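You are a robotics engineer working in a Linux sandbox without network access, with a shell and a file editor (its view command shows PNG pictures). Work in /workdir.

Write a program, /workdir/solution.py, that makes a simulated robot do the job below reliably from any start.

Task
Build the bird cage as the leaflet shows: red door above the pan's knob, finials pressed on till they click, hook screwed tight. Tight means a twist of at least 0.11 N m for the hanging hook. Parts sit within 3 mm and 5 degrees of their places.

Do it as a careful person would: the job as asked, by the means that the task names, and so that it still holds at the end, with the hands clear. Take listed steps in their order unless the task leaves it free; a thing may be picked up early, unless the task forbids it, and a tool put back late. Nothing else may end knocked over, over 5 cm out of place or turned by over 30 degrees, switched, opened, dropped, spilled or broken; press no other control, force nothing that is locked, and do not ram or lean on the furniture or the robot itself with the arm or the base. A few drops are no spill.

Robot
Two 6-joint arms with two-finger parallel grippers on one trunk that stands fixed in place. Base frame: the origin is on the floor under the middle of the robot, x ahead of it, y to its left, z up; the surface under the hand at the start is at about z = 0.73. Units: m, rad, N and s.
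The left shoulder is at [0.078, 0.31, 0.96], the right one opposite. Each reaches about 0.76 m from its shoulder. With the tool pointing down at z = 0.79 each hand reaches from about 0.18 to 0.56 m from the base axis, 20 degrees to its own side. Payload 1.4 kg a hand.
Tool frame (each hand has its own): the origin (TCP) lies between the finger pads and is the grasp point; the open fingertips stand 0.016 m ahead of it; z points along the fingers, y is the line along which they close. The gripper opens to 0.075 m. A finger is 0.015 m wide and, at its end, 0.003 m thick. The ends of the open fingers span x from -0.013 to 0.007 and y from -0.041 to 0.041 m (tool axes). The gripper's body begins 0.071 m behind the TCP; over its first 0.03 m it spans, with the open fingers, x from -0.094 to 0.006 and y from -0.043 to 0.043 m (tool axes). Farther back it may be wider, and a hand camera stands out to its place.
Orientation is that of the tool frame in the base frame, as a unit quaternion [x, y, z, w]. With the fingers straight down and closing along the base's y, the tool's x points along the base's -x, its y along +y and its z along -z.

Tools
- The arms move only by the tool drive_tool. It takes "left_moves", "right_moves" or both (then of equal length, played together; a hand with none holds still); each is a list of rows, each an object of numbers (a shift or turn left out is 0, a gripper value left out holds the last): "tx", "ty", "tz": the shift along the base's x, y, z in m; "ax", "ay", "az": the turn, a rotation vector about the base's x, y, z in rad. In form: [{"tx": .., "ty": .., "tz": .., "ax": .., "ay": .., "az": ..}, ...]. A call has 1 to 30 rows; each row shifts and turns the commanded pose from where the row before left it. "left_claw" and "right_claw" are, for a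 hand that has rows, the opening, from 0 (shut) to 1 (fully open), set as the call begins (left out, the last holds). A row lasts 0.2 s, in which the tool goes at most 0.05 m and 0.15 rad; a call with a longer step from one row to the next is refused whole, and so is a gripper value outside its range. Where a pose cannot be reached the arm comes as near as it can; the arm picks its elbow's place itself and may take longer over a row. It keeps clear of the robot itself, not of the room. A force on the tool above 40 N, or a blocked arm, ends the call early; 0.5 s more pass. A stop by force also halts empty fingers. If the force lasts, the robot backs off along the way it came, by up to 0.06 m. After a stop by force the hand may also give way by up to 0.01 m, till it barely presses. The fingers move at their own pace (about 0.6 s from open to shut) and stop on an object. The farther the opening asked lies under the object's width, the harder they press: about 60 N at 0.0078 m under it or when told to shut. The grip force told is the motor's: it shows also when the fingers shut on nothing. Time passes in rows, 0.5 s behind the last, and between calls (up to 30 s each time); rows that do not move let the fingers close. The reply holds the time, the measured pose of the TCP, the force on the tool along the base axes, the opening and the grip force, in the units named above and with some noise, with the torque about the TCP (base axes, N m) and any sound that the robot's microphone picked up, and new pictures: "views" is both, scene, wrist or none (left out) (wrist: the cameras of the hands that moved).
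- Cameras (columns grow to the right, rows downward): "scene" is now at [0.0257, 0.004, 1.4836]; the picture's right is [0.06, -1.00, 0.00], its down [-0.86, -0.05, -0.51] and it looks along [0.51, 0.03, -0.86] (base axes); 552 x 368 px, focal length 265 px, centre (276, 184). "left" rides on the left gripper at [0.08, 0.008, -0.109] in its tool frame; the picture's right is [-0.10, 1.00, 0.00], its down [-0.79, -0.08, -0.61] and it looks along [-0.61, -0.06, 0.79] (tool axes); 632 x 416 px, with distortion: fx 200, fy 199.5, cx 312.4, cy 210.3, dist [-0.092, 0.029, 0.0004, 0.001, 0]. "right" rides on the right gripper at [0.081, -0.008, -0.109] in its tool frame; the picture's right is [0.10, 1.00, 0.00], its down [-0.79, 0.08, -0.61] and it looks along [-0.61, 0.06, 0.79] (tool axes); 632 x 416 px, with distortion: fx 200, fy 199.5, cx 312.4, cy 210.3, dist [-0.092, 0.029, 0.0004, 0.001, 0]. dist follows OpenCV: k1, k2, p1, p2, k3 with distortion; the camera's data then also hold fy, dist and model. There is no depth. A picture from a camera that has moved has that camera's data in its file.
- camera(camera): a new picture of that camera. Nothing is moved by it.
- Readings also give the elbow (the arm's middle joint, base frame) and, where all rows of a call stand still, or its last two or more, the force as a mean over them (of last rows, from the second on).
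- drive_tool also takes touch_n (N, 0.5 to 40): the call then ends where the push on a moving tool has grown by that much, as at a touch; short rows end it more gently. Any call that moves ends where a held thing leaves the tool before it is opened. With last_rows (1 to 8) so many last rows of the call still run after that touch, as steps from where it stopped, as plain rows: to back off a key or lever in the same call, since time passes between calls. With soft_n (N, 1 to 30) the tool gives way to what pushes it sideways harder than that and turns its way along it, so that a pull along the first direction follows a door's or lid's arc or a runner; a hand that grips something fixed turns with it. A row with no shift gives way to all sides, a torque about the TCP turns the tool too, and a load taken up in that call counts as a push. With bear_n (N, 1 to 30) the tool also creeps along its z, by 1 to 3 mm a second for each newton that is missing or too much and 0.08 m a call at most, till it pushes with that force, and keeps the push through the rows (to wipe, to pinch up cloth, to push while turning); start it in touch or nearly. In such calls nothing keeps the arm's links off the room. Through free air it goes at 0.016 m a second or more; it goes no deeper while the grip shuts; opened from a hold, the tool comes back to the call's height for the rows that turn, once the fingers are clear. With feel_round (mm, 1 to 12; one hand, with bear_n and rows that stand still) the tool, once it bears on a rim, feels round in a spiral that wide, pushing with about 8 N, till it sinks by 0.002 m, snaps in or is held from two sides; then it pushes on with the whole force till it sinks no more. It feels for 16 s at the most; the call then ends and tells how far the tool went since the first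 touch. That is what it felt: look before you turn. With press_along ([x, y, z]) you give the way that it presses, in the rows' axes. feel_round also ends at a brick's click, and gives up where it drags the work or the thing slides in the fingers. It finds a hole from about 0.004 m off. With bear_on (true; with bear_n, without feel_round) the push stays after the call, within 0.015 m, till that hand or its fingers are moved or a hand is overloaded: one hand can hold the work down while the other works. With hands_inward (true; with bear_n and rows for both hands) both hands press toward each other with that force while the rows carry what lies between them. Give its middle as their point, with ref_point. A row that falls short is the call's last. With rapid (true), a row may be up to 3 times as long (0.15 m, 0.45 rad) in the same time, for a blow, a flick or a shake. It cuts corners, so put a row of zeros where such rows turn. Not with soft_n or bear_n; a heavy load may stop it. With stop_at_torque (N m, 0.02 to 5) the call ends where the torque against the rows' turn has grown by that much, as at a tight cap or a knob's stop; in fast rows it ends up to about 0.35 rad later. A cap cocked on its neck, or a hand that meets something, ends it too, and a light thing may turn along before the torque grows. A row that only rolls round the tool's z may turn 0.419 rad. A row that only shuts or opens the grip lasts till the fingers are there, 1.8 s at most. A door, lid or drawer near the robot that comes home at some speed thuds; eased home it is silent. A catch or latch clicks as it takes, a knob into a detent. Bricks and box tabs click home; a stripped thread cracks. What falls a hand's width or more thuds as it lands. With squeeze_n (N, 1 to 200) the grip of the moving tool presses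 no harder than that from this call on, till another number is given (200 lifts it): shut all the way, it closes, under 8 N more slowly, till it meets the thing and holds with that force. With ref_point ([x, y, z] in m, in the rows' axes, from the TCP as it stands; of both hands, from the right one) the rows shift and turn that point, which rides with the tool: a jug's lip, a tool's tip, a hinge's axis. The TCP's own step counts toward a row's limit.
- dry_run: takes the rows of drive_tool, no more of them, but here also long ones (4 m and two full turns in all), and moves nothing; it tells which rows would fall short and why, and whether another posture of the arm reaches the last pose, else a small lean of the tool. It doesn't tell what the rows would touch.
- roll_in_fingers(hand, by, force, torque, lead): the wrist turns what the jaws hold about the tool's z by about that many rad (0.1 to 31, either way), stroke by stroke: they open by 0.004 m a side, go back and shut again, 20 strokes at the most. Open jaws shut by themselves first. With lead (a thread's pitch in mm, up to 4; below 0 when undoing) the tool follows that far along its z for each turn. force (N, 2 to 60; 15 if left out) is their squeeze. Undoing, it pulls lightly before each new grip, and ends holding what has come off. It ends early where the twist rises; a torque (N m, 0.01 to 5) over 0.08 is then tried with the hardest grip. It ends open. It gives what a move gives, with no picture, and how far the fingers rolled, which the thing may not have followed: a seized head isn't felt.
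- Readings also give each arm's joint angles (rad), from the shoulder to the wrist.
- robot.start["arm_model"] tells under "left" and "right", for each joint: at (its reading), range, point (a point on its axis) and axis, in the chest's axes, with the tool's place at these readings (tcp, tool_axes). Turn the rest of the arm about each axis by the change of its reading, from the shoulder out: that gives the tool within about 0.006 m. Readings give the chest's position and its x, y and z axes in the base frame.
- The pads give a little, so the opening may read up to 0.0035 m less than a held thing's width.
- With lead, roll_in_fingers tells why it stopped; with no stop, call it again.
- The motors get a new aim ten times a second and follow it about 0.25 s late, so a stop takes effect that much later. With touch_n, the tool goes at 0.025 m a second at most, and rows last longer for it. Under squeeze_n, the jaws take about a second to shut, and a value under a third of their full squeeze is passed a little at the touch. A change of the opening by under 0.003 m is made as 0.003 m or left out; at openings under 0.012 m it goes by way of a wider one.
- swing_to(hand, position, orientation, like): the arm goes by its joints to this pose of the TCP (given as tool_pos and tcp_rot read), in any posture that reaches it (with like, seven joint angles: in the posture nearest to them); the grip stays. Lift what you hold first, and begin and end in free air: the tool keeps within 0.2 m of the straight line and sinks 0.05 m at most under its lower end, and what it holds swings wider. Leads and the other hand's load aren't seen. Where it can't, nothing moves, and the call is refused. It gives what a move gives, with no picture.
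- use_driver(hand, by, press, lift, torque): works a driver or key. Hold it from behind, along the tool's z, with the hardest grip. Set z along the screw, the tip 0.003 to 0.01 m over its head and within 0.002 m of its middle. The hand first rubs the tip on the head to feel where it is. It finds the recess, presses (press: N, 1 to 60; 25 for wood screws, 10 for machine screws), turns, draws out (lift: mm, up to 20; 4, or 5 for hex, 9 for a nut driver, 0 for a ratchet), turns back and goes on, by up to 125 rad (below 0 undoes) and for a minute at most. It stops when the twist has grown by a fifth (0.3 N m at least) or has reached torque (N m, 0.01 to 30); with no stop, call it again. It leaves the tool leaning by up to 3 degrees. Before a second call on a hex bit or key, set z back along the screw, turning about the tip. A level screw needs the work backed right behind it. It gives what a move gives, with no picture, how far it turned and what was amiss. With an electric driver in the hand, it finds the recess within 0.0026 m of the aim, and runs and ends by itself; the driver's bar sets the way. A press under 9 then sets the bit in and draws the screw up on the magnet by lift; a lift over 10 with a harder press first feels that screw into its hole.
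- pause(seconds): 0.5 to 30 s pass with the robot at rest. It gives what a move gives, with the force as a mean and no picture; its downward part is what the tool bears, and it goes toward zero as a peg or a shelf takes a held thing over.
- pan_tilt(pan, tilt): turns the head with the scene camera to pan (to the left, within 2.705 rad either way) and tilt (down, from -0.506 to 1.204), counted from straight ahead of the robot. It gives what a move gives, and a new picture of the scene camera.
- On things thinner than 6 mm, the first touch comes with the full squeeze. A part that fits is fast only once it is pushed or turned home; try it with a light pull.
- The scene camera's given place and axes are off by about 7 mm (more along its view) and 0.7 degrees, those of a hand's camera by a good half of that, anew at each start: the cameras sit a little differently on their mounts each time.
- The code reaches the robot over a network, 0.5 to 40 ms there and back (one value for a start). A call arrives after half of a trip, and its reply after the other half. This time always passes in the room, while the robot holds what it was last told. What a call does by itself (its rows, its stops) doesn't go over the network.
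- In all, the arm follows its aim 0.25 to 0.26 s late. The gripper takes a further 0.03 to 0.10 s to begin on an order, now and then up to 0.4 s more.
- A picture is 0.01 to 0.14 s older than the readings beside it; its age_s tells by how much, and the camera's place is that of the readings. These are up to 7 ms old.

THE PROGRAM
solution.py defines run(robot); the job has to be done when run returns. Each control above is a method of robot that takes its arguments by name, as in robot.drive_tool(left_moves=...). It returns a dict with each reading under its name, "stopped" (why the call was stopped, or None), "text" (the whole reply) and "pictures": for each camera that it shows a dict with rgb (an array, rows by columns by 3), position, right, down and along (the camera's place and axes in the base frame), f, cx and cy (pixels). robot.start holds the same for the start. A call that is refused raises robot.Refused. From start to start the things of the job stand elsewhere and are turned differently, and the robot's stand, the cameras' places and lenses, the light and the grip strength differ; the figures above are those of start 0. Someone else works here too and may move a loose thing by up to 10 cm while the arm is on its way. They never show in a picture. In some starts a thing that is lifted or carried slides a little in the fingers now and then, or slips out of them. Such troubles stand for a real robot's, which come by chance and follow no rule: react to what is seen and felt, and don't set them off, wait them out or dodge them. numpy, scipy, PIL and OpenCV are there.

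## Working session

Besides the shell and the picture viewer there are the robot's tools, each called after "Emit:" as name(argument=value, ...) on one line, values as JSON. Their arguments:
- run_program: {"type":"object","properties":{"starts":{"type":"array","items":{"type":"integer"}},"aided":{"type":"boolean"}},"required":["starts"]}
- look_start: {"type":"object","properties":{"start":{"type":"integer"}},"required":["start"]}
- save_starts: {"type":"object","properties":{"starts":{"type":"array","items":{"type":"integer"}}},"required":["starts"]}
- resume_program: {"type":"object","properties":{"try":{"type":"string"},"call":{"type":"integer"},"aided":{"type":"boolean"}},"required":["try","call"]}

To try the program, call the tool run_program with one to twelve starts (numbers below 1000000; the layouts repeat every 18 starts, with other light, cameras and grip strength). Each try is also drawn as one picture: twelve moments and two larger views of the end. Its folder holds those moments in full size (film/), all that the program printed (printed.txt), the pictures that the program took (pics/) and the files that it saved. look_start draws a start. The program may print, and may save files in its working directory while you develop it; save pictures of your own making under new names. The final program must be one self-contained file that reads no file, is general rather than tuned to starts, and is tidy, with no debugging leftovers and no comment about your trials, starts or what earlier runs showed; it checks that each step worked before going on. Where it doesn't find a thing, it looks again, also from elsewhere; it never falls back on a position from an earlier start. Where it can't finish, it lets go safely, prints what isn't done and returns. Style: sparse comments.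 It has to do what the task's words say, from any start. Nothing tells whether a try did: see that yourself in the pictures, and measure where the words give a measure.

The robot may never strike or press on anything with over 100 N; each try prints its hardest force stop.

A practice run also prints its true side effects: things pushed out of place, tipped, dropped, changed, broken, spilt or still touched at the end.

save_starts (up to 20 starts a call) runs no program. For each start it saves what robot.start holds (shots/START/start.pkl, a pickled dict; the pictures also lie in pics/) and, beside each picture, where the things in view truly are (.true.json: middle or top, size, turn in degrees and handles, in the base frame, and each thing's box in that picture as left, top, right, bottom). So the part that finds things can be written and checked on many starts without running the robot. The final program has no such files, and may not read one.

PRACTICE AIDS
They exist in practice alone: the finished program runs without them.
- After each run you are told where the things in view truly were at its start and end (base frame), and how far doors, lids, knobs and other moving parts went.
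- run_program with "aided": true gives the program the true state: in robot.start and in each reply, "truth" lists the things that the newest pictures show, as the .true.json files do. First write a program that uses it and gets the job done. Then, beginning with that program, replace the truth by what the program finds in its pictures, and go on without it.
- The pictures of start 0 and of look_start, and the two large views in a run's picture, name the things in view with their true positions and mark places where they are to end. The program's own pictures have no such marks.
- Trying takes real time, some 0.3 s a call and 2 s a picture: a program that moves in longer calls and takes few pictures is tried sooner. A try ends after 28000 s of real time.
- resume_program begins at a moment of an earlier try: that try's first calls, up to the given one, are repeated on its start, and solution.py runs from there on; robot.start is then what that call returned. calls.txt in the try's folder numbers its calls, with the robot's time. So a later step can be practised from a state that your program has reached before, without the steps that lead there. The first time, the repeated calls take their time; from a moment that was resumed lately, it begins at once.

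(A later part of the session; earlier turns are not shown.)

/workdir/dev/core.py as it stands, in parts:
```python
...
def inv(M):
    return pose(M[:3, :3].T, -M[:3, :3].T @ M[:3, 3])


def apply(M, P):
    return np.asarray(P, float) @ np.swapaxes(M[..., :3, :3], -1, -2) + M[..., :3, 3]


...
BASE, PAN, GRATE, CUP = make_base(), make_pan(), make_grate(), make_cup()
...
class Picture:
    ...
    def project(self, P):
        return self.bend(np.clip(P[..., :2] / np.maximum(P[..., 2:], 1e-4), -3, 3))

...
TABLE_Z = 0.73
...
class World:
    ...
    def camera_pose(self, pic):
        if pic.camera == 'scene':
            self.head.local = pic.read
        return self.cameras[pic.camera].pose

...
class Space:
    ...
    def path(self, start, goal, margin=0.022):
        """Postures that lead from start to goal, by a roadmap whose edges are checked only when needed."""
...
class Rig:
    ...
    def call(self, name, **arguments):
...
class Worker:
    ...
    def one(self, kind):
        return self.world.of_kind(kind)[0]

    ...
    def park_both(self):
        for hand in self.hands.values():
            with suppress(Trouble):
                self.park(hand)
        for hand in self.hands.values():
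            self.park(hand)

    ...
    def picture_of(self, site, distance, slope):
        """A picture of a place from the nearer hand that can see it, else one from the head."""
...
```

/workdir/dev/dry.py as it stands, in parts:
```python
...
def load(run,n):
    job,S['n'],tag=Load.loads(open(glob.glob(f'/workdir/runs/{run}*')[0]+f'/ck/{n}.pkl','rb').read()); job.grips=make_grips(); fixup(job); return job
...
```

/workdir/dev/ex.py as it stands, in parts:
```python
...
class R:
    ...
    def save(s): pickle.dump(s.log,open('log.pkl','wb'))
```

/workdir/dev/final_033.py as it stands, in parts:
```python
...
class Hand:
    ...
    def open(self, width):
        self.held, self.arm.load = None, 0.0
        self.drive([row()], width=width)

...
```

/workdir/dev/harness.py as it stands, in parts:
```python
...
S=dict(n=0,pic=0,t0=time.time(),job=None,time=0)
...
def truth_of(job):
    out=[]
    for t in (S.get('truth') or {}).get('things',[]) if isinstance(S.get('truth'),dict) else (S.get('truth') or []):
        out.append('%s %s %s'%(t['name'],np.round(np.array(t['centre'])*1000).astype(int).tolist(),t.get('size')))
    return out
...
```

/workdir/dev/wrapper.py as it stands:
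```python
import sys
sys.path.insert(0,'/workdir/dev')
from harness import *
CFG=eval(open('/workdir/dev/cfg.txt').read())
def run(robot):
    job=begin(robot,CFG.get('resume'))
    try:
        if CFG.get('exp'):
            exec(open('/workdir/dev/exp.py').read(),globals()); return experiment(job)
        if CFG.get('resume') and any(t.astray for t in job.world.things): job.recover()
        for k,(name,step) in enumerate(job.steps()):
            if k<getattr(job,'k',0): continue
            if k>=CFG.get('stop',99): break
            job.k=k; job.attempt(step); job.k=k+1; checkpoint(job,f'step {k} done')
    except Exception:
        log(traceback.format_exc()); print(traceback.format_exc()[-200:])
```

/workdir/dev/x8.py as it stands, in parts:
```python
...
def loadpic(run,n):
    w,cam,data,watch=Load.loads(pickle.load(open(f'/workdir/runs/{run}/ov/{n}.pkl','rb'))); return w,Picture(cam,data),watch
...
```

Emit:
run_program(starts=[119], aided=true)

```text
start 119: the program ran to its end; ended at 1294 s after 740 calls; force stops 0; side effects: none; picture: runs/034_start119/film.png
truly, at the start (base frame, m): cage base middle [0.492, 0.08, 0.753], turned -90.0 degrees; sliding pan middle [0.307, 0.069, 0.739], turned 2.0 degrees; floor grate middle [0.313, -0.192, 0.739], turned -74.0 degrees; feed cup middle [0.566, -0.367, 0.745], turned -144.0 degrees; feed cup middle [0.377, -0.427, 0.745], turned -31.0 degrees; grooved post middle [0.264, 0.386, 0.832], turned -70.0 degrees; grooved post middle [0.282, 0.337, 0.832], turned -70.0 degrees; grooved post middle [0.3, 0.289, 0.832], turned -70.0 degrees; grooved post middle [0.319, 0.24, 0.832], turned -70.0 degrees; door panel middle [0.554, 0.506, 0.807], turned 12.0 degrees; plain long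 panel middle [0.564, 0.455, 0.807], turned 12.0 degrees; short panel middle [0.574, 0.41, 0.807], turned 12.0 degrees; short panel middle [0.584, 0.359, 0.807], turned 12.0 degrees; perch middle [0.481, 0.266, 0.751], turned -80.0 degrees; perch middle [0.488, 0.227, 0.751], turned -80.0 degrees; cage roof middle [0.502, -0.171, 0.759], turned -96.0 degrees
truly, at the end (base frame, m): cage base middle [0.381, 0.049, 0.753], turned -75.0 degrees; sliding pan middle [0.358, 0.042, 0.747], turned -75.0 degrees; floor grate middle [0.382, 0.048, 0.776], turned -75.0 degrees; grooved post middle [0.291, 0.118, 0.841], turned 105.0 degrees; grooved post middle [0.337, -0.056, 0.84], turned 16.0 degrees; grooved post middle [0.473, -0.02, 0.841], turned -164.0 degrees; door panel middle [0.314, 0.031, 0.845], turned -75.0 degrees; plain long panel middle [0.449, 0.067, 0.845], turned -75.0 degrees; short panel middle [0.403, -0.033, 0.845], turned 15.0 degrees; perch middle [0.408, 0.055, 0.867], turned -166.0 degrees; cage roof middle [0.381, 0.049, 0.946], turned -75.0 degrees; finial middle [0.29, 0.118, 0.94], turned 105.0 degrees; finial middle [0.337, -0.056, 0.94], turned -74.0 degrees; finial middle [0.426, 0.154, 0.94], turned 14.0 degrees; finial middle [0.473, -0.02, 0.94], turned 44.0 degrees; hanging hook middle [0.381, 0.049, 0.994], turned 61.0 degrees
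```

```bash
cd /workdir && cp dev/final_033.py solution.py; ls -d runs/034*; grep -n TROUBLE runs/034_start119/trace.txt
```

```text
runs/034_start119
```

```bash
cd /workdir && head -3 runs/033_start119/calls.txt | cut -c1-200; awk '$2>740 && $2<1075 {print $1,$2,substr($4,1,1)}' runs/033_start119/calls.txt | tr '\n' ';'; echo; grep -n "step 1[89]\|step 2" runs/034_start119/trace.txt; sed -n '/step 19 done/,/step 20 done/p' runs/034_start119/trace.txt | cut -c1-170
```

```text
1 3.6 s drive_tool
2 6.3 s drive_tool
3 8.4 s drive_tool
506 741.3 d;507 744.6 d;508 744.6 c;509 746.2 d;510 746.2 c;511 748.1 d;512 749.0 d;513 750.9 d;514 750.9 c;515 755.8 d;516 755.8 c;517 757.3 d;518 757.3 c;519 759.0 d;520 760.1 d;521 760.1 c;522 761.7 d;523 761.7 c;524 762.8 d;525 763.7 d;526 765.6 d;527 765.6 c;528 766.8 p;529 771.3 d;530 771.3 c;531 772.7 d;532 772.7 c;533 774.3 d;534 775.2 d;535 777.0 d;536 777.0 c;537 781.0 d;538 781.0 c;539 782.8 d;540 782.8 c;541 784.4 d;542 785.5 d;543 785.5 c;544 787.0 d;545 787.0 c;546 788.4 d;547 789.5 d;548 791.0 d;549 791.9 d;550 792.8 d;551 794.5 d;552 794.5 c;553 795.8 p;554 802.1 d;555 802.1 c;556 803.5 d;557 803.5 c;558 805.1 d;559 806.0 d;560 807.7 d;561 807.7 c;562 813.3 d;563 813.3 c;564 815.0 d;565 815.0 c;566 816.6 d;567 817.8 d;568 817.8 c;569 819.0 d;570 819.0 c;571 820.7 d;572 821.8 d;573 822.9 d;574 825.2 d;575 826.2 d;576 827.1 d;577 828.8 d;578 828.8 c;579 830.0 p;580 835.4 d;581 835.4 c;582 836.8 d;583 836.8 c;584 838.4 d;585 839.3 d;586 841.0 d;587 841.0 c;588 844.0 d;589 844.9 d;590 846.7 d;591 849.8 d;592 850.8 p;593 855.2 p;594 859.3 d;595 859.3 c;596 866.2 d;597 869.2 d;598 869.2 c;599 873.0 d;600 876.1 d;601 876.1 c;602 882.9 d;603 886.9 d;604 886.9 c;605 891.8 d;606 895.1 d;607 895.1 c;608 902.0 d;609 906.2 d;610 906.2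 c;611 911.4 d;612 911.4 c;613 918.8 d;614 922.3 d;615 922.3 c;616 926.6 d;617 931.1 d;618 931.1 c;619 939.1 d;620 942.6 d;621 942.6 c;622 946.9 d;623 949.9 d;624 949.9 c;625 956.1 d;626 960.1 d;627 960.1 c;628 965.0 d;629 966.0 p;630 972.7 d;631 972.7 c;632 977.7 d;633 981.8 d;634 981.8 c;635 988.4 d;636 992.3 d;637 992.3 c;638 997.2 d;639 1001.2 d;640 1001.2 c;641 1007.8 d;642 1011.7 d;643 1011.7 c;644 1017.1 d;645 1017.1 c;646 1024.5 d;647 1028.1 d;648 1028.1 c;649 1031.0 d;650 1031.0 c;651 1037.3 d;652 1040.9 d;653 1040.9 c;654 1045.3 d;655 1045.3 c;656 1051.5 d;657 1055.4 d;658 1055.4 c;659 1060.2 d;660 1064.0 d;661 1064.0 c;662 1070.9 d;663 1074.5 d;664 1074.5 c;
86:[63] == checkpoint step 2 done real 111
726:[491] == checkpoint step 18 done real 980
762:[516] == checkpoint step 19 done real 1022
799:[542] == checkpoint step 20 done real 1070
836:[568] == checkpoint step 21 done real 1115
876:[595] == checkpoint step 22 done real 1163
1049:[738] == checkpoint step 23 done real 1685
1052:[740] == checkpoint step 24 done real 1689
[516] == checkpoint step 19 done real 1022
[517] pan_tilt r 0 {'pan': 0.0, 'tilt': 1.05} t 853.1 F [-0.1, -0.4, -0.5] w 32.2
[517] fit finial right -0.16 tilt 50 [ 0.  0. 10.] -75.00000000000003
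[518] drive_tool r 26 {'right_claw': 0.42} t 859.0 F [1.5, 1.3, 0.3] w 32.2
[519] see right inn 0.6 0.13 strip:0.62/174 [ 0. -0. -0. -0.  0.  0.] finial:0.89/27 [-0. -0.  0. -0. -0. -0.]
[519] expect finial 27 0.89
[520] drive_tool r 3  t 860.4 F [-0.9, -0.2, 0.0] w 32.2
[521] see right inn 0.5 0.12 finial:0.44/31 [-0. -0.  0.  0. -0.  0.]
[521] expect finial 31 0.44
[522] drive_tool r 5  t 862.0 F [0.1, 0.4, -0.2] w 32.2
[523] drive_tool r 1 {'squeeze_n': 200, 'right_claw': 0.0} t 862.9 F [-0.1, 0.5, 1.0] w 16.3
[524] drive_tool r 6  t 864.7 F [-0.2, 0.1, -1.2] w 16.6
[525] see right inn 0.3 0.08 finial:0.07/32 [-0.   0.1  0.2 -0.  -0.   0. ]
[526] drive_tool r 24  t 870.6 F [-0.1, -1.0, 0.6] w 16.3
[527] see right inn 0.6 0.11 base:0.00/0 [ 0. -0.  0.  0.  0. -0.] finial:0.07/30 [ 0.  -0.   0.1 -0.  -0.  -0. ]
[527] == checkpoint hover real 1035
[528] drive_tool r 5  t 872.5 F [0.2, -0.2, 0.1] w 16.3
[529] see right inn 0.1 0.06 base:0.00/0 [ 0. -0.  0.  0. -0. -0.] finial:0.06/30 [-0. -0.  0.  0. -0. -0.]
[529]    hover [-1. -1.] [-0.2  0.6  6.5] [-0.  -0.1 -0.1] [ 0.2 -0.2  0.1]
[530] drive_tool r 5  t 874.5 F [-0.2, 0.3, 0.1] w 16.3
[530]    dip [ 1.1 -0.6 -6.5] [ 0.6  0.4 -0.1] [-0.2  0.3  0.1]
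[531] drive_tool r 3  t 875.6 F [0.2, -0.3, 0.7] w 16.6
[532] see right inn 0.3 0.04 base:0.00/0 [-0.  0.  0. -0. -0.  0.] finial:0.04/29 [-0.  0. -0.  0. -0.  0.]
[532]    seen [  0.3  -0.4 -10.5] [ 0.6  0.4 -0.2] [ 0.2 -0.3  0.7]
[533] drive_tool r 3 {'touch_n': 5} t 877.2 F [-0.4, -0.5, 3.1] w 16.6
[534] see right inn 0.0 0.00 base:0.00/0 [-1.2  0.6  0.1 -0.1  0.  -0.5] finial:0.04/30 [-0.  0.  0. -0. -0. -0.]
[534] down [-0.9  0.4  1.7  0.4  0.2  0.2]
[535] drive_tool r 5  t 879.1 F [-1.3, -1.4, 8.8] w 16.6
[536] drive_tool r 3  t 880.2 F [-0.9, -0.8, 12.2] w 16.6
[537] drive_tool r 3  t 881.3 F [-1.2, -1.8, 16.9] w 16.3 heard: snap
[538] drive_tool r 9  t 883.7 F [-0.9, -0.1, -0.9] w 16.6
[538]   pressed 16 True
[539] drive_tool r 2  t 884.6 F [-0.8, -0.7, -0.4] w 16.3
[540] drive_tool r 1 {'right_claw': 0.42} t 885.5 F [-0.9, -0.1, 0.0] w 31.4
[541] drive_tool r 6  t 887.2 F [0.1, 0.6, 0.5] w 31.4
[542] see right inn 1.0 0.11 base:0.00/0 [ 0.4 -0.7 -0.3  0.  -0.   0.2] finial:0.29/28 [ 0.5  0.   0.3  0.   0.1 -0. ]
[542] seated finial [-0.5 -0.   0.3 -0.  -0.1 -0. ] 28 0.29347508522313637
[542] == checkpoint step 20 done real 1070
```

```bash
cd /workdir && cat > solution.py <<'EOF'
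import numpy as np
def show(r,tag):
    t=r.get('truth') or []
    t=t.get('things',[]) if isinstance(t,dict) else t
    print(tag,[(x['name'],x.get('centre')) for x in t if 'finial' in x['name']])
def run(robot):
    print(robot.start['text'][:900]); show(robot.start,'start')
    show(robot.camera(camera='right'),'right')
    show(robot.camera(camera='scene'),'scene')
    r=robot.drive_tool(right_moves=[dict(ty=-0.02,tz=0.01)]*12); print(r['text'][:200])
    show(robot.camera(camera='right'),'right')
    for p,t in ((0,1.05),(-0.5,1.2),(0.5,1.2),(-1.2,1.2)):
        show(robot.pan_tilt(pan=p,tilt=t),(p,t))
EOF
```

```text
(no output)
```

Emit:
resume_program(try="033_start119", call=588, aided=true)

```text
start 119: the program ran to its end; ended at 853 s after 8 calls; force stops 0; side effects: none; picture: runs/035_start119/film.png
truly, at the start (base frame, m): cage base middle [0.492, 0.08, 0.753], turned -90.0 degrees; sliding pan middle [0.307, 0.069, 0.739], turned 2.0 degrees; floor grate middle [0.313, -0.192, 0.739], turned -74.0 degrees; feed cup middle [0.566, -0.367, 0.745], turned -144.0 degrees; feed cup middle [0.377, -0.427, 0.745], turned -31.0 degrees; grooved post middle [0.264, 0.386, 0.832], turned -70.0 degrees; grooved post middle [0.282, 0.337, 0.832], turned -70.0 degrees; grooved post middle [0.3, 0.289, 0.832], turned -70.0 degrees; grooved post middle [0.319, 0.24, 0.832], turned -70.0 degrees; door panel middle [0.554, 0.506, 0.807], turned 12.0 degrees; plain long panel middle [0.564, 0.455, 0.807], turned 12.0 degrees; short panel middle [0.574, 0.41, 0.807], turned 12.0 degrees; short panel middle [0.584, 0.359, 0.807], turned 12.0 degrees; perch middle [0.481, 0.266, 0.751], turned -80.0 degrees; perch middle [0.488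, 0.227, 0.751], turned -80.0 degrees; cage roof middle [0.502, -0.171, 0.759], turned -96.0 degrees
truly, at the end (base frame, m): cage base middle [0.383, 0.048, 0.753], turned -75.0 degrees; sliding pan middle [0.359, 0.042, 0.747], turned -75.0 degrees; floor grate middle [0.384, 0.047, 0.776], turned -75.0 degrees; feed cup middle [0.373, 0.085, 0.79], turned -128.0 degrees; feed cup middle [0.394, 0.008, 0.79], turned 151.0 degrees; grooved post middle [0.293, 0.117, 0.84], turned 105.0 degrees; grooved post middle [0.338, -0.057, 0.841], turned 15.0 degrees; grooved post middle [0.428, 0.153, 0.841], turned -165.0 degrees; grooved post middle [0.474, -0.021, 0.841], turned -166.0 degrees; door panel middle [0.315, 0.031, 0.845], turned -75.0 degrees; plain long panel middle [0.451, 0.066, 0.845], turned -76.0 degrees; short panel middle [0.405, -0.033, 0.845], turned 15.0 degrees; short panel middle [0.362, 0.129, 0.845], turned -166.0 degrees; perch middle [0.357, 0.039, 0.867], turned -165.0 degrees; perch middle [0.41, 0.055, 0.867], turned -165.0 degrees; cage roof middle [0.383, 0.049, 0.946], turned -75.0 degrees
time_s: 844.0
left_tool_pos: [0.3346, 0.3551, 1.2068]
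left_tcp_rot: [-0.084, 0.861, 0.052, 0.499]
left_force: [-0.4, 0.7, 0.0]
left_torque: [-0.02, -0.01, 0.0]
left_gripper_width: 0.0237
left_gripper_force: 0.1
left_joint angles: [-0.194, -0.454, 0.0, 1.541, 1.004, 1.578, -0.002]
left_elbow: [-0.034, 0.2819, 1.1968]
right_tool_pos: [0.3517, -0.0848, 0.9752]
right_tcp_rot: [-0.434, 0.896, 0.032, 0.091]
right_force: [-1.4, -1.2, -1.3]
right_torque: [-0.02, -0.01, 0.01]
right_gripper_width: 0.0
right_gripper_force: 40.4
right_joint angles: [0.653, 0.335, 0.0, 1.436, 1.18, 1.543, -0.246]
right_elbow: [0.1449, -0.235, 1.2088]
right joints allow a turn about the tool's z of: [2.443, -1.745]
chest position: [-0.0, 0.0, 0.96]
chest axes: [[1.0, 0.0, 0.0], [0.0, 1.0, 0.0], [0.0, 0.0, 1.0]]
head pan, tilt: [0.0, 1.051]
heard: thud
stopped in row 12 (right hand): the held thing left the tool; the c
start []
right []
scene []
time_s: 846.6
left_tool_pos: [0.3347, 0.3549, 1.2068]
left_tcp_rot: [-0.084, 0.861, 0.052, 0.499]
left_force: [0.3, 0.8, 0.0]
left_torque: [0.02, 0.02, 0.01]
left_gripper_width: 0.0237
left_gripper_fo
right []
(0, 1.05) []
(-0.5, 1.2) []
(0.5, 1.2) []
(-1.2, 1.2) []
```

```bash
cd /workdir && cp dev/final_033.py solution.py; ls runs/035*; ls runs/035*/pics | tail -12
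```

```text
calls.txt
film
film.png
pics
printed.txt
solution.py
641_scene.json
641_scene.png
643_right.json
643_right.png
644_scene.json
644_scene.png
645_scene.json
645_scene.png
646_scene.json
646_scene.png
647_scene.json
647_scene.png
```

```bash
cd /workdir; cmp solution.py dev/final_033.py && echo same; ls runs/035_start119/pics | tail -24 | tr '\n' ' '; python3 - <<'EOF'
from PIL import Image, ImageDraw
import glob
fs=sorted(glob.glob('/workdir/runs/035_start119/pics/*.png'))[-8:]
W=Image.new('RGB',(3*632,3*416))
for k,f in enumerate(fs):
    im=Image.open(f).convert('RGB')
    if 'scene' not in f: im=im.rotate(180)
    ImageDraw.Draw(im).text((5,5),f.split('/')[-1],fill=(255,255,0)); W.paste(im,(632*(k%3),416*(k//3)))
W.save('/workdir/v/a.png')
EOF
```

```text
same
640_right.json 640_right.png 641_scene.json 641_scene.png 643_right.json 643_right.png 644_scene.json 644_scene.png 645_scene.json 645_scene.png 646_scene.json 646_scene.png 647_scene.json 647_scene.png 
```

View /workdir/v/a.png

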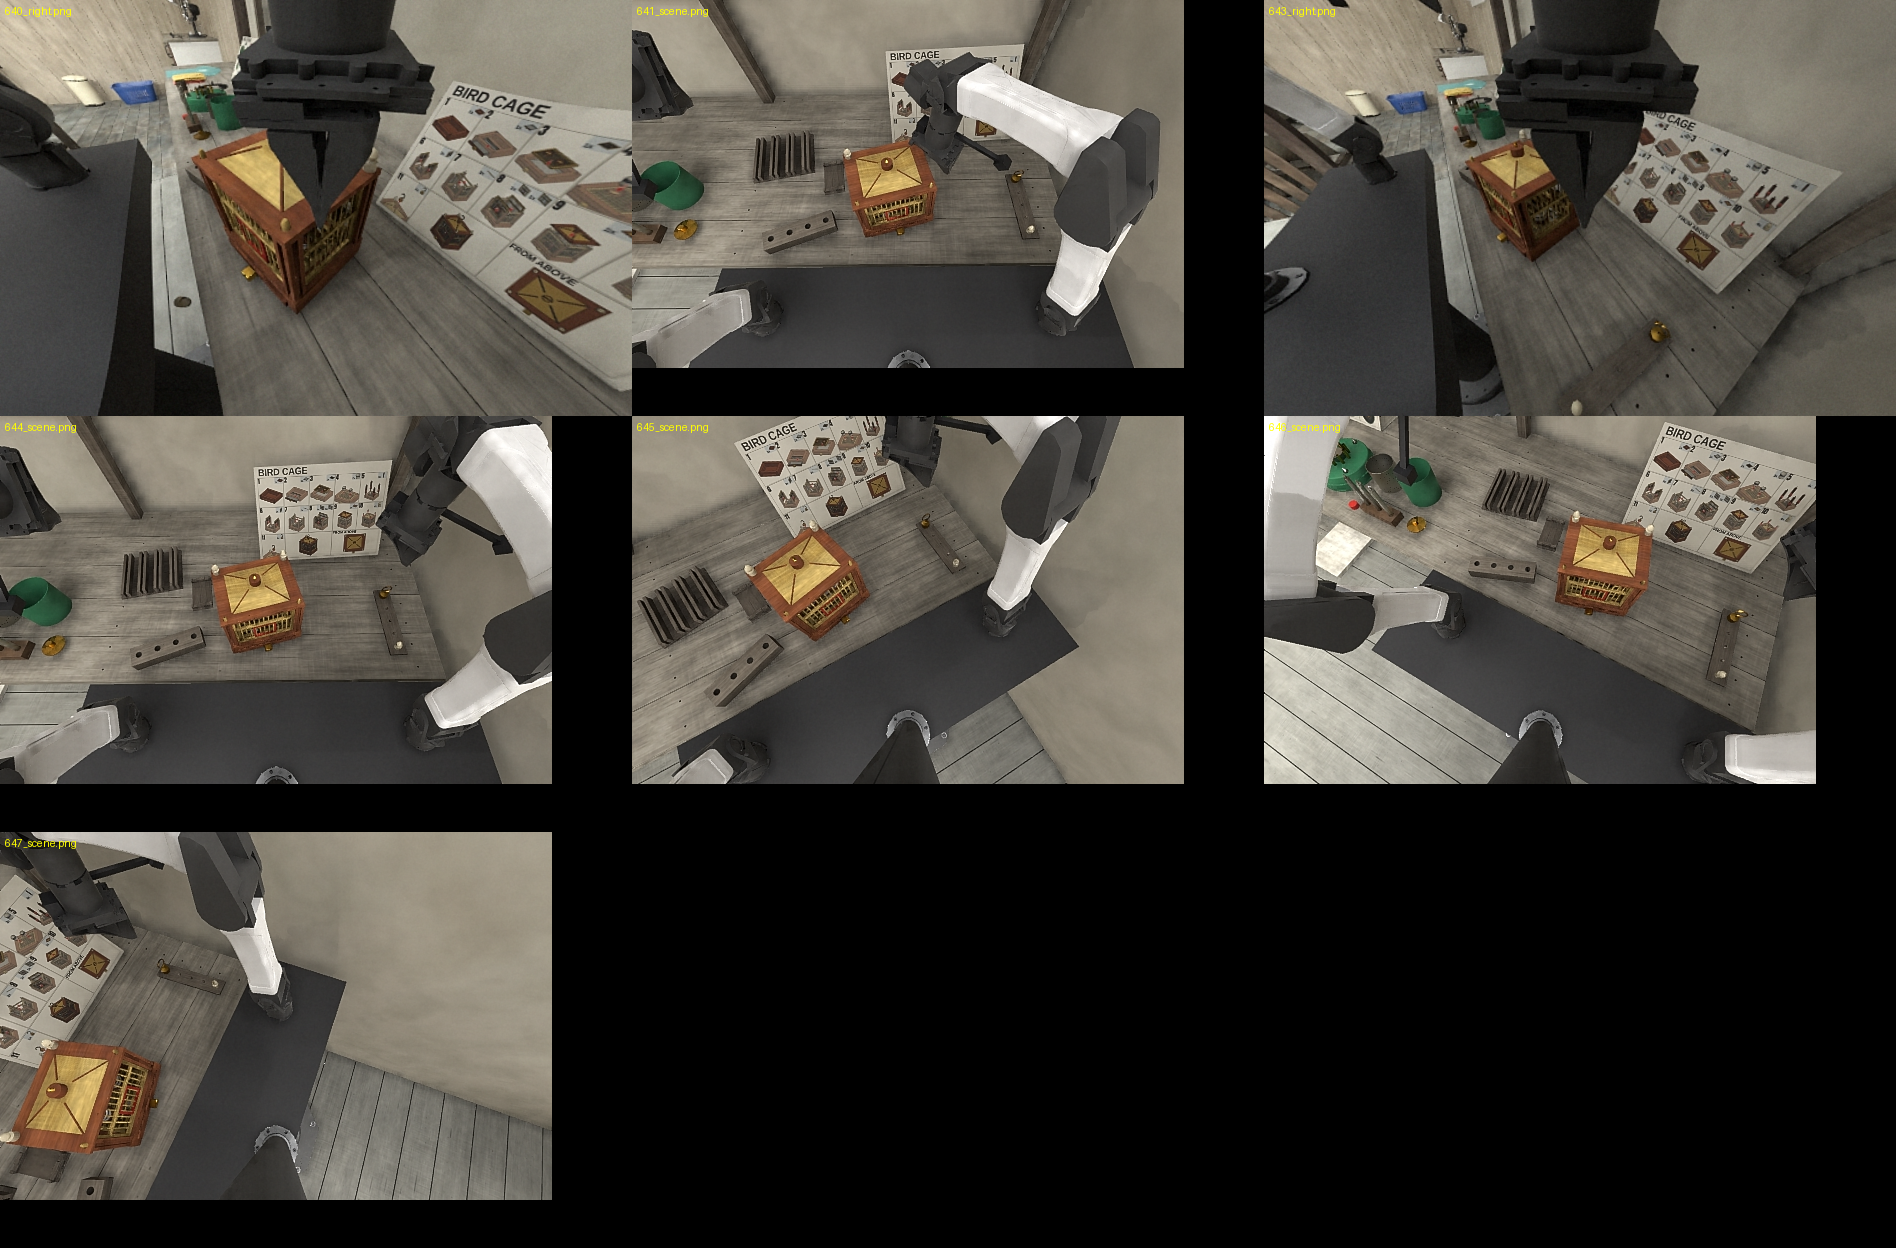

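```bash
cd /workdir && sed -n 80,120p dev/harness.py; sed -n '/def recover/,$p' src/j_work.py; sed -n '/def look_around/,/^    def /p;/def relocate/,/^    def /p' src/j_work.py; grep -n "    def " src/j_work.py | tr '\n' ' ' | sed 's/  */ /g'
```

```text
        while os.path.exists(run+'/parent.txt'): run='/workdir/runs/'+open(run+'/parent.txt').read()
        n=int(re.search(r'\[(\d+)\] see scene',open(run+'/trace.txt').read())[1])
        _,cam,data,_=Load.loads(pickle.load(open(f'{run}/ov/{n}.pkl','rb'))); job.first_picture=Picture(cam,data)
        open('parent.txt','w').write(S['from'])
        if getattr(job,'first_layout',None) is None:
            m=re.search(r'\[(\d+)\] == checkpoint step 0 done',open(run+'/trace.txt').read())
            job.first_layout=[(t.kind,t.pose) for t in Load.loads(open(f'{run}/ck/{m[1]}.pkl','rb').read())[0].world.things]
        if job.site is None and getattr(job,'k',0)>3:
            m=re.search(r'\[(\d+)\] == checkpoint step 3 done',open(run+'/trace.txt').read())
            job.site=level(Load.loads(open(f'{run}/ck/{m[1]}.pkl','rb').read())[0].one(BASE).pose)
    for h in job.hands.values():
        if not hasattr(h,'goal'): h.goal,h.lead=h.arm.q.copy(),h.command-h.arm.q
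        if not hasattr(h,'strain'): h.strain=np.zeros(6)
        if not hasattr(h,'held'): h.held=h.choice=None; h.grip_width=0
    for t in job.world.things:
        if not hasattr(t,'sought'): t.sought=False
        if not hasattr(t,'stuck'): t.stuck=0
        if not hasattr(t,'home'): t.home=None; t.astray=False
        if not getattr(t,'votes',None):
            t.votes,t.turned={},0
            if t.kind in (BASE,SHORT,LONG,DOOR): t.votes={f:10.*(f==(t.kind,0)) for f in ([(BASE, 0), (BASE, 180)] if t.kind is BASE else [(SHORT, 0), (SHORT, 180), (LONG, 0), (DOOR, 0)])}
    if os.path.exists('/workdir/dev/fix.py'): exec(open('/workdir/dev/fix.py').read())
def begin(robot,resume=None):
    S['keep']=True
    if resume and robot.start.get('time_s',1)>0:
        S['from']=resume[0]; job,S['n'],tag=Load.loads(open('/workdir/runs/%s/ck/%d.pkl'%resume,'rb').read()); job.rig.robot=robot; job.grips=make_grips(); fixup(job)
    else: job=Job(robot)
    S['job']=job; return job
    def recover(self):
        """Takes the hands out of the way and looks for whatever has gone astray."""
        for hand in self.hands.values():
            if hand.held and hand.held.kind not in (BASE, PAN):
                with suppress(Trouble):
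                    self.draw_out(hand)
        self.park_both()
        for thing in [t for t in self.world.things if t.astray]:
            self.search(thing)
20: def __init__(self, robot): 27: def one(self, kind): 30: def park(self, hand): 34: def park_both(self): 41: def other(self, hand): 44: def free_hands(self): 49: def pattern(self, kind): 54: def missing(self): 57: def discover(self, pic): 73: def support(self, pic, thing): 91: def undecided(self): 94: def readings(self): 101: def tell_apart(self, pic): 113: def make_sure(self, *kinds): 127: def view(self, hand, points, distance=0.24, slope=45, facing=None, postures=()): 146: def hidden(k): 156: def scene_picture(self, pan=0.0, tilt=1.05): 159: def calibrate(self, hand): 173: def survey(self): 198: def set_fences(self): 213: def fetch(self, thing, targets, **options): 240: def grips_for(self, thing): 244: def lifted(self, thing): 247: def first_grip(self, thing, targets, **options): 257: def hand_on(self, thing, first, second, place): 267: def put_back(self, hand): 270: def spots(self, thing, R, count): 289: def move_on_table(self, thing, choice): 295: def shift_on_table(self, thing, grips, targets, **options): 307: def nudge(self, thing): 335: def make_handy(self, thing, grips, targets, **options): 342: def stand_up(self, thing): 353: def lift_height(self, thing): 357: def pick_up(self, thing, choice): 372: def take(self, thing, choice): 376: def tool(back): 401: def expect(thing, least=None): 409: def set_down(self, thing, choice, parent, local): 423: def let_go(self, thing, choice, parent): 431: def notice_changes(self): 441: def search(self, thing): 455: def picture_of(self, site, distance, slope): 468: def find_again(self, thing, pic, near, reach): 477: def find_dropped(self, thing, pic, near, reach): 500: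 def find_shifted(self, thing, pic): 513: def fell_back(self, thing, pic): 520: def guess(self, pic, thing, parent, places, sd, least=0.6): 536: def locate(self, thing, X, pic, wobble=0.1): 543: def draw_out(self, hand): 551: def recover(self): 
```

```bash
cd /workdir && sed -n '127,158p;441,499p' src/j_work.py; sed -n 1,60p src/h_hand.py
```

```text
    def view(self, hand, points, distance=0.24, slope=45, facing=None, postures=()):
        """Takes a hand's camera to where it sees these points, clear of some postures of the other arm. False if it cannot."""
        world, mount, target = self.world, self.world.cameras[hand.side].local, np.mean(points, 0)
        heading = np.degrees(np.arctan2(*(target - hand.arm.chain.foot)[1::-1]))
        costs, eyes = [], []
        for swing, steeper, below, farther in product(range(-75, 76, 15), (-15, 0, 15), (12, 24), (0, 0.05, 0.11)):
            sight = rz(heading + swing) @ ry(slope + steeper) @ (1, 0, 0)
            R = rz(heading + swing) @ ry(slope + steeper + CAMERA_TILT - below - 90) @ DOWN
            askew = abs(swing) / 100 if facing is None else 3 * (1 - abs(sight @ facing)) + abs(swing) / 300
            costs.append(askew + abs(steeper) / 50 + farther * 8)
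            eyes.append(pose(R, target - (distance + farther) * sight - R @ mount[:3, 3]) @ mount)
        Q, other = hand.arm.reach(np.array(eyes) @ inv(mount)), self.other(hand).arm
        order = [k for k in np.argsort(costs) if joint_room(Q[k]) > 0.08][:120]
        space = Space(world, hand.arm, OPEN_WIDTH, alone=True)
        for q in (other.q, *postures):
            space.avoid(other, q, other.width)
            order = [k for k, gap in zip(order, space.clearance(Q[order])) if gap >= 0.035] if order else []
        bodies = [(t.kind.mesh, t.pose) for t in world.things] + other.bodies()

        def hidden(k):
            P = apply(inv(eyes[k]), points)
            return (cast(P[:, :2] / P[:, 2:], [(mesh, inv(eyes[k]) @ M) for mesh, M in bodies])[0] < P[:, 2] - 0.03).mean()

        for k in sorted(order[:25], key=lambda k: costs[k] + 3 * hidden(k))[:3]:
            if Space(world, hand.arm, OPEN_WIDTH).path(hand.arm.q, Q[k]):
                hand.go(Q[k], width=OPEN_WIDTH)
                return True
        return False

    def scene_picture(self, pan=0.0, tilt=1.05):
        return Picture('scene', self.rig.call('pan_tilt', pan=pan, tilt=tilt)['pictures']['scene'])

    def search(self, thing):
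        """Looks for a thing from the head and from the hands, and again from close by at whatever may be it."""
        lost_at, thing.astray = np.r_[thing.pose[:2, 3], TABLE_Z], True
        around_cage = sorted(apply(self.one(BASE).pose, [(0.17, 0, 0), (-0.17, 0, 0), (0, 0.15, 0), (0, -0.15, 0)]),
                             key=lambda site: np.linalg.norm(site - lost_at))
        for site, slope in [(None, 0), (lost_at, 65), (lost_at, 40)] + [(site, 60) for site in around_cage]:
            if self.find_again(thing, self.picture_of(site, 0.3, slope), lost_at, 0.28) and thing.astray:
                middle = apply(thing.pose, thing.kind.points).mean(0)
                self.find_again(thing, self.picture_of(middle, 0.2, 55), middle, 0.04)
            if not thing.astray:
                thing.sought = True
                return
        raise Trouble(f'the {thing.kind.name} is nowhere to be seen')

    def picture_of(self, site, distance, slope):
        """A picture of a place from the nearer hand that can see it, else one from the head."""
        for hand in [] if site is None else sorted(self.free_hands(), key=lambda h: np.linalg.norm(h.arm.chain.foot - site)):
            self.park(self.other(hand))
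            if self.view(hand, site + 0.03 * QUARTERS, distance, slope):
                hand.look()
                return hand.picture
        self.park_both()
        pic = self.scene_picture()
        self.world.see(pic)
        self.changes = Changes(self.world, self.first_picture, self.first_layout, pic)
        return pic

    def find_again(self, thing, pic, near, reach):
        """True if the picture shows the thing or something like it; it stays astray unless it is seen clearly."""
        if thing.parent.kind in CONTENTS:
            self.find_shifted(thing.parent, pic)
        if (thing.parent is not self.world.table and thing.points >= 15 and thing.fit > 0.45
                or self.fell_back(thing, pic) or thing.kind is BASE and self.find_shifted(thing, pic)):
            thing.astray = False
        return not thing.astray or thing.kind is not BASE and self.find_dropped(thing, pic, near, reach)

    def find_dropped(self, thing, pic, near, reach):
        world, kind = self.world, thing.kind
        finder, others = Finder(world, pic, self.changes), [t for t in world.things if t is not thing]
        low, high = np.clip([near[:2] - reach, near[:2] + reach], *TABLE_AREA)
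        rests = FALLEN.get(kind, [rz(0)])
        if kind in (POST, PERCH):
            rests = [ry(lean) @ rests[0] for lean in (0, -12, 12)]
        found = [finder.find(Pattern([(kind, resting(kind, R))]), low, high, others) for R in rests]
        score, X = max(found, key=lambda f: f[0])
        log('find dropped', kind.name, pic.camera, *('%.2f %s t%.0f r%.0f |' % (f[0], f[1][:3, 3] * 1000, tilt_of(f[1]), roll_of(f[1])) for f in found if f[0]))
        if score < 0.55:
            return False
        flat = world.table.pose @ settled(kind, inv(world.table.pose) @ X)
        if room_for(apply(flat, kind.points), others, thing) > 0:
            self.locate(thing, flat, pic, 0.1 if tilt_of(flat) < 45 else 2)
        else:
            self.locate(thing, X, pic, 5)
        pixels = np.linalg.norm(kind.high - kind.low) * pic.f[0] / np.linalg.norm((X - world.camera_pose(pic))[:3, 3])
        if score > (0.66 if reach < 0.1 else 0.8) and pixels > 27:
            thing.astray = False
            world.see(pic)
        return True



# ---------------------------------------------------------------- moving a hand

ROW_KEYS = ('tx', 'ty', 'tz', 'ax', 'ay', 'az')
DEADBAND = np.array([2.6, 4.7, 3.8, 2.7, 4.0, 3.0]) * 1e-3


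class Trouble(Exception):
    """A step has not worked."""


def row(shift=(0, 0, 0), turn=(0, 0, 0)):
    return dict(zip(ROW_KEYS, map(float, np.r_[shift, turn])))


def row_between(A, B):
    return row(B[:3, 3] - A[:3, 3], rotvec(B[:3, :3] @ A[:3, :3].T))


def steps_between(A, B, step, turn):
    return 1 + int(max(np.linalg.norm(B[:3, 3] - A[:3, 3]) / step, np.linalg.norm(rotvec(B[:3, :3] @ A[:3, :3].T)) / turn))


class Rig:
    """The robot and the world as it is known."""

    def __init__(self, robot):
        self.robot, self.world = robot, World(robot.start)
        self.reply, self.heard = robot.start, ''

    def call(self, name, **arguments):
        try:
            self.reply = getattr(self.robot, name)(**arguments)
        except self.robot.Refused as refusal:
            raise Trouble(f'{name} was refused: {refusal}')
        self.heard += self.reply['text']
        for side, arm in self.world.arms.items():
            if side + '_joint angles' in self.reply:
                arm.read(self.reply)
        return self.reply

    def picture(self, camera):
        return Picture(camera, self.call('camera', camera=camera)['pictures'][camera])


class Hand:
    def __init__(self, rig, side):
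        self.rig, self.side, self.world = rig, side, rig.world
        self.arm = self.world.arms[side]
        self.goal, self.lead, self.strain = self.arm.q.copy(), np.zeros(6), np.zeros(6)
        self.force, self.torque = np.zeros((2, 3))
        self.picture = self.held = self.choice = None
        self.grip_width = 0.0

    @property
    def pose(self):
        return self.arm.pose

    @property
```

```bash
cd /workdir && cat > dev/exp.py <<'EOF'
def experiment(job):
    job.rig.call('pause',seconds=0.5)
    for h in job.hands.values(): h.goal,h.lead=h.arm.q.copy(),np.zeros(6)
    job.park_both()
    B=job.one(BASE).pose
    sites=[(apply(B,(0,0.16,0)),0.25,70),(apply(B,(0.12,0.2,0)),0.25,50),(apply(B,(-0.12,0.2,0)),0.25,50),(np.array([0.62,-0.3,TABLE_Z]),0.3,40),
           (np.array([0.45,-0.45,TABLE_Z]),0.3,60),(np.array([0.2,-0.1,TABLE_Z]),0.3,85),(apply(B,(0.09,0,0.06)),0.2,25),(np.array([0.5,0.3,TABLE_Z]),0.3,60)]
    for s,d,sl in sites:
        try: job.picture_of(s,d,sl)
        except Trouble as e: print(e)
        print(S['n'],np.round(s,2).tolist(),[l.split(' [')[1] for l in truth_of(job) if 'finial' in l])
EOF
echo "dict(resume=('034_start119',542),exp=True)" > dev/cfg.txt; cp dev/wrapper.py solution.py
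```

```text
(no output)
```

Emit:
resume_program(try="033_start119", call=588, aided=true)

```text
start 119: the program ran to its end; ended at 899 s after 22 calls; force stops 0; side effects: cage finial1 on the floor; picture: runs/036_start119/film.png
truly, at the start (base frame, m): cage base middle [0.492, 0.08, 0.753], turned -90.0 degrees; sliding pan middle [0.307, 0.069, 0.739], turned 2.0 degrees; floor grate middle [0.313, -0.192, 0.739], turned -74.0 degrees; feed cup middle [0.566, -0.367, 0.745], turned -144.0 degrees; feed cup middle [0.377, -0.427, 0.745], turned -31.0 degrees; grooved post middle [0.264, 0.386, 0.832], turned -70.0 degrees; grooved post middle [0.282, 0.337, 0.832], turned -70.0 degrees; grooved post middle [0.3, 0.289, 0.832], turned -70.0 degrees; grooved post middle [0.319, 0.24, 0.832], turned -70.0 degrees; door panel middle [0.554, 0.506, 0.807], turned 12.0 degrees; plain long panel middle [0.564, 0.455, 0.807], turned 12.0 degrees; short panel middle [0.574, 0.41, 0.807], turned 12.0 degrees; short panel middle [0.584, 0.359, 0.807], turned 12.0 degrees; perch middle [0.481, 0.266, 0.751], turned -80.0 degrees; perch middle [0.488, 0.227, 0.751], turned -80.0 degrees; cage roof middle [0.502, -0.171, 0.759], turned -96.0 degrees
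truly, at the end (base frame, m): cage base middle [0.383, 0.048, 0.753], turned -75.0 degrees; sliding pan middle [0.359, 0.042, 0.747], turned -75.0 degrees; floor grate middle [0.384, 0.047, 0.776], turned -75.0 degrees; feed cup middle [0.373, 0.085, 0.79], turned -128.0 degrees; feed cup middle [0.394, 0.008, 0.79], turned 151.0 degrees; grooved post middle [0.293, 0.117, 0.84], turned 105.0 degrees; grooved post middle [0.338, -0.057, 0.841], turned 15.0 degrees; grooved post middle [0.428, 0.153, 0.841], turned -165.0 degrees; grooved post middle [0.474, -0.021, 0.841], turned -166.0 degrees; door panel middle [0.315, 0.031, 0.845], turned -75.0 degrees; plain long panel middle [0.451, 0.066, 0.845], turned -76.0 degrees; short panel middle [0.405, -0.033, 0.845], turned 15.0 degrees; short panel middle [0.362, 0.129, 0.845], turned -166.0 degrees; perch middle [0.41, 0.055, 0.867], turned -165.0 degrees; cage roof middle [0.383, 0.049, 0.946], turned -75.0 degrees; finial middle [0.291, -0.352, 0.753], turned -88.0 degrees
546 [0.52, 0.09, 0.73] ['291, -352, 753]', '348, -297, 1189]', '429, 153, 940]']
549 [0.59, -0.02, 0.73] []
552 [0.53, 0.22, 0.73] []
555 [0.62, -0.3, 0.73] []
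557 [0.45, -0.45, 0.73] []
559 [0.2, -0.1, 0.73] []
561 [0.39, -0.04, 0.79] []
564 [0.5, 0.3, 0.73] []
```

```bash
cd /workdir && cp dev/final_033.py solution.py; python3 - <<'EOF'
from PIL import Image, ImageDraw
import glob
fs=sorted(glob.glob('/workdir/runs/036_start119/pics/*.png'))[-9:]
W=Image.new('RGB',(3*632,3*416))
for k,f in enumerate(fs):
    im=Image.open(f).convert('RGB')
    if 'scene' not in f: im=im.rotate(180)
    ImageDraw.Draw(im).text((5,5),f.split('/')[-1],fill=(255,255,0)); W.paste(im,(632*(k%3),416*(k//3)))
W.save('/workdir/v/a.png')
EOF
```

```text
(no output)
```

View /workdir/v/a.png

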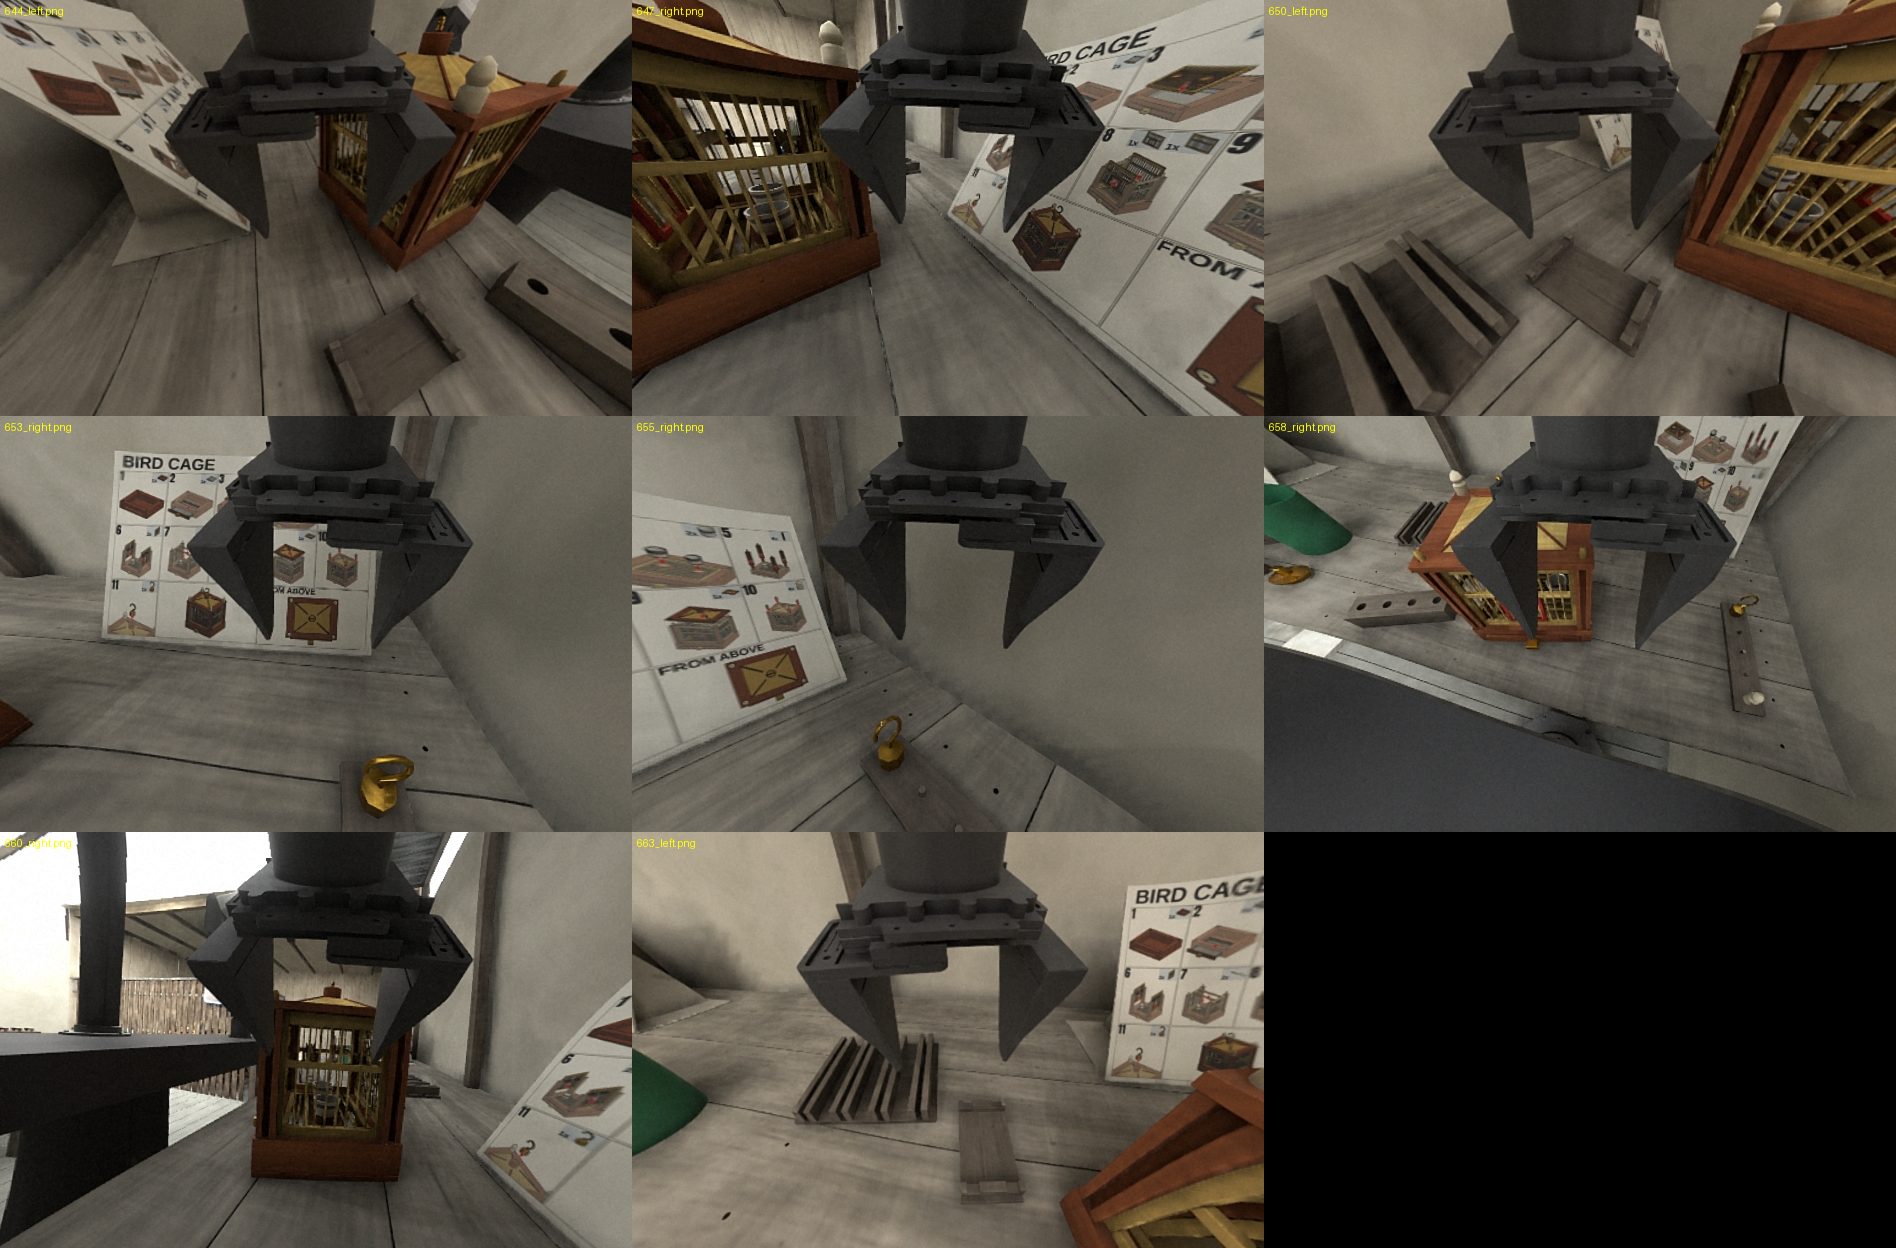

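```bash
cd /workdir && cut -c1-200 runs/036_start119/trace.txt | head -40; cat > /tmp/q.py <<'EOF'
import sys; sys.path.insert(0,'/workdir/dev')
from x8 import *
w,pic,watch=loadpic('036_start119',546)
a=w.arms['right']; print(a.pose, a.width, a.q)
np.set_printoptions(precision=3)
P=np.array([.348,-.297,1.189]); print('tool',apply(inv(a.pose),P)*1000)
print(pic.project(apply(inv(w.camera_pose(pic)),P[None])))
EOF
python3 /tmp/q.py; ls runs/036_start119/pics runs/036_start119/film; cat runs/036_start119/pics/644_left.true.json 2>/dev/null | python3 -c "
import json,sys
d=json.load(sys.stdin); d=d.get('things',d) if isinstance(d,dict) else d
print([t for t in d if 'finial' in t['name']])"
```

```text
[543] pause r 0 {'seconds': 0.5} t 846.0 F [-0.2, -0.5, -0.3] w 16.3
[544] drive_tool r 13  t 849.2 F [0.4, 0.4, 0.5] w 16.3
[545] drive_tool l 19 {'left_claw': 1.0} t 853.6 F [-3.3, 1.9, -1.3] w 74.4
[546] see left inn 1.4 0.30
[547] drive_tool l 19  t 858.7 F [-0.3, -0.5, -0.9] w 74.4
[548] drive_tool r 17 {'right_claw': 1.0} t 862.7 F [-0.6, -0.7, -0.7] w 74.7 heard: thud, thud, thud, thud
[549] see right inn 0.7 0.16
[550] drive_tool r 17  t 867.1 F [-0.4, 1.0, 0.4] w 74.7
[551] drive_tool l 16 {'left_claw': 1.0} t 870.9 F [-1.6, 1.3, -0.2] w 74.4
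[552] see left inn 0.9 0.12
[553] drive_tool l 16  t 875.1 F [0.0, -0.8, -0.4] w 74.4
[554] drive_tool r 15 {'right_claw': 1.0} t 878.7 F [0.6, -0.6, 0.1] w 74.7
[555] see right inn 0.6 0.07
[556] drive_tool r 10 {'right_claw': 1.0} t 881.5 F [0.2, 0.9, -0.4] w 74.7
[557] see right inn 0.6 0.15
[558] drive_tool r 16 {'right_claw': 1.0} t 885.6 F [-0.1, 0.3, -1.0] w 74.7
[559] see right inn 1.9 0.36
[560] drive_tool r 21 {'right_claw': 1.0} t 891.0 F [0.2, 0.0, -0.6] w 74.7
[561] see right inn 2.1 0.30
[562] drive_tool r 20  t 896.0 F [0.4, 0.1, -0.9] w 74.7
[563] drive_tool l 13 {'left_claw': 1.0} t 899.2 F [-0.2, 0.1, 0.8] w 74.4
[564] see left inn 0.4 0.11
[[-0.6 -0.   0.8  0.3]
 [-0.   1.   0.  -0.3]
 [-0.8 -0.  -0.6  1.2]
 [ 0.   0.   0.   1. ]] 0.0163 [-0.  -0.5  1.6  1.   0.  -0. ]
tool [-7.001  2.948 14.827]
[[267.709 686.735]]
runs/036_start119/film:
00_841s.png
01_841s.png
02_841s.png
03_886s.png
04_886s.png
05_886s.png
06_886s.png
07_886s.png
08_886s.png
09_899s.png
10_899s.png
11_899s.png

runs/036_start119/pics:
644_left.json
644_left.png
647_right.json
647_right.png
650_left.json
650_left.png
653_right.json
653_right.png
655_right.json
655_right.png
658_right.json
658_right.png
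660_right.json
660_right.png
663_left.json
663_left.pngTraceback (most recent call last):
  File "<string>", line 3, in <module>
    d=json.load(sys.stdin); d=d.get('things',d) if isinstance(d,dict) else d
    return loads(fp.read(),
        cls=cls, object_hook=object_hook,
        parse_float=parse_float, parse_int=parse_int,
        parse_constant=parse_constant, object_pairs_hook=object_pairs_hook, **kw)
    return _default_decoder.decode(s)
           ~~~~~~~~~~~~~~~~~~~~~~~^^^
    obj, end = self.raw_decode(s, idx=_w(s, 0).end())
               ~~~~~~~~~~~~~~~^^^^^^^^^^^^^^^^^^^^^^^
    raise JSONDecodeError("Expecting value", s, err.value) from None
json.decoder.JSONDecodeError: Expecting value: line 1 column 1 (char 0)
```

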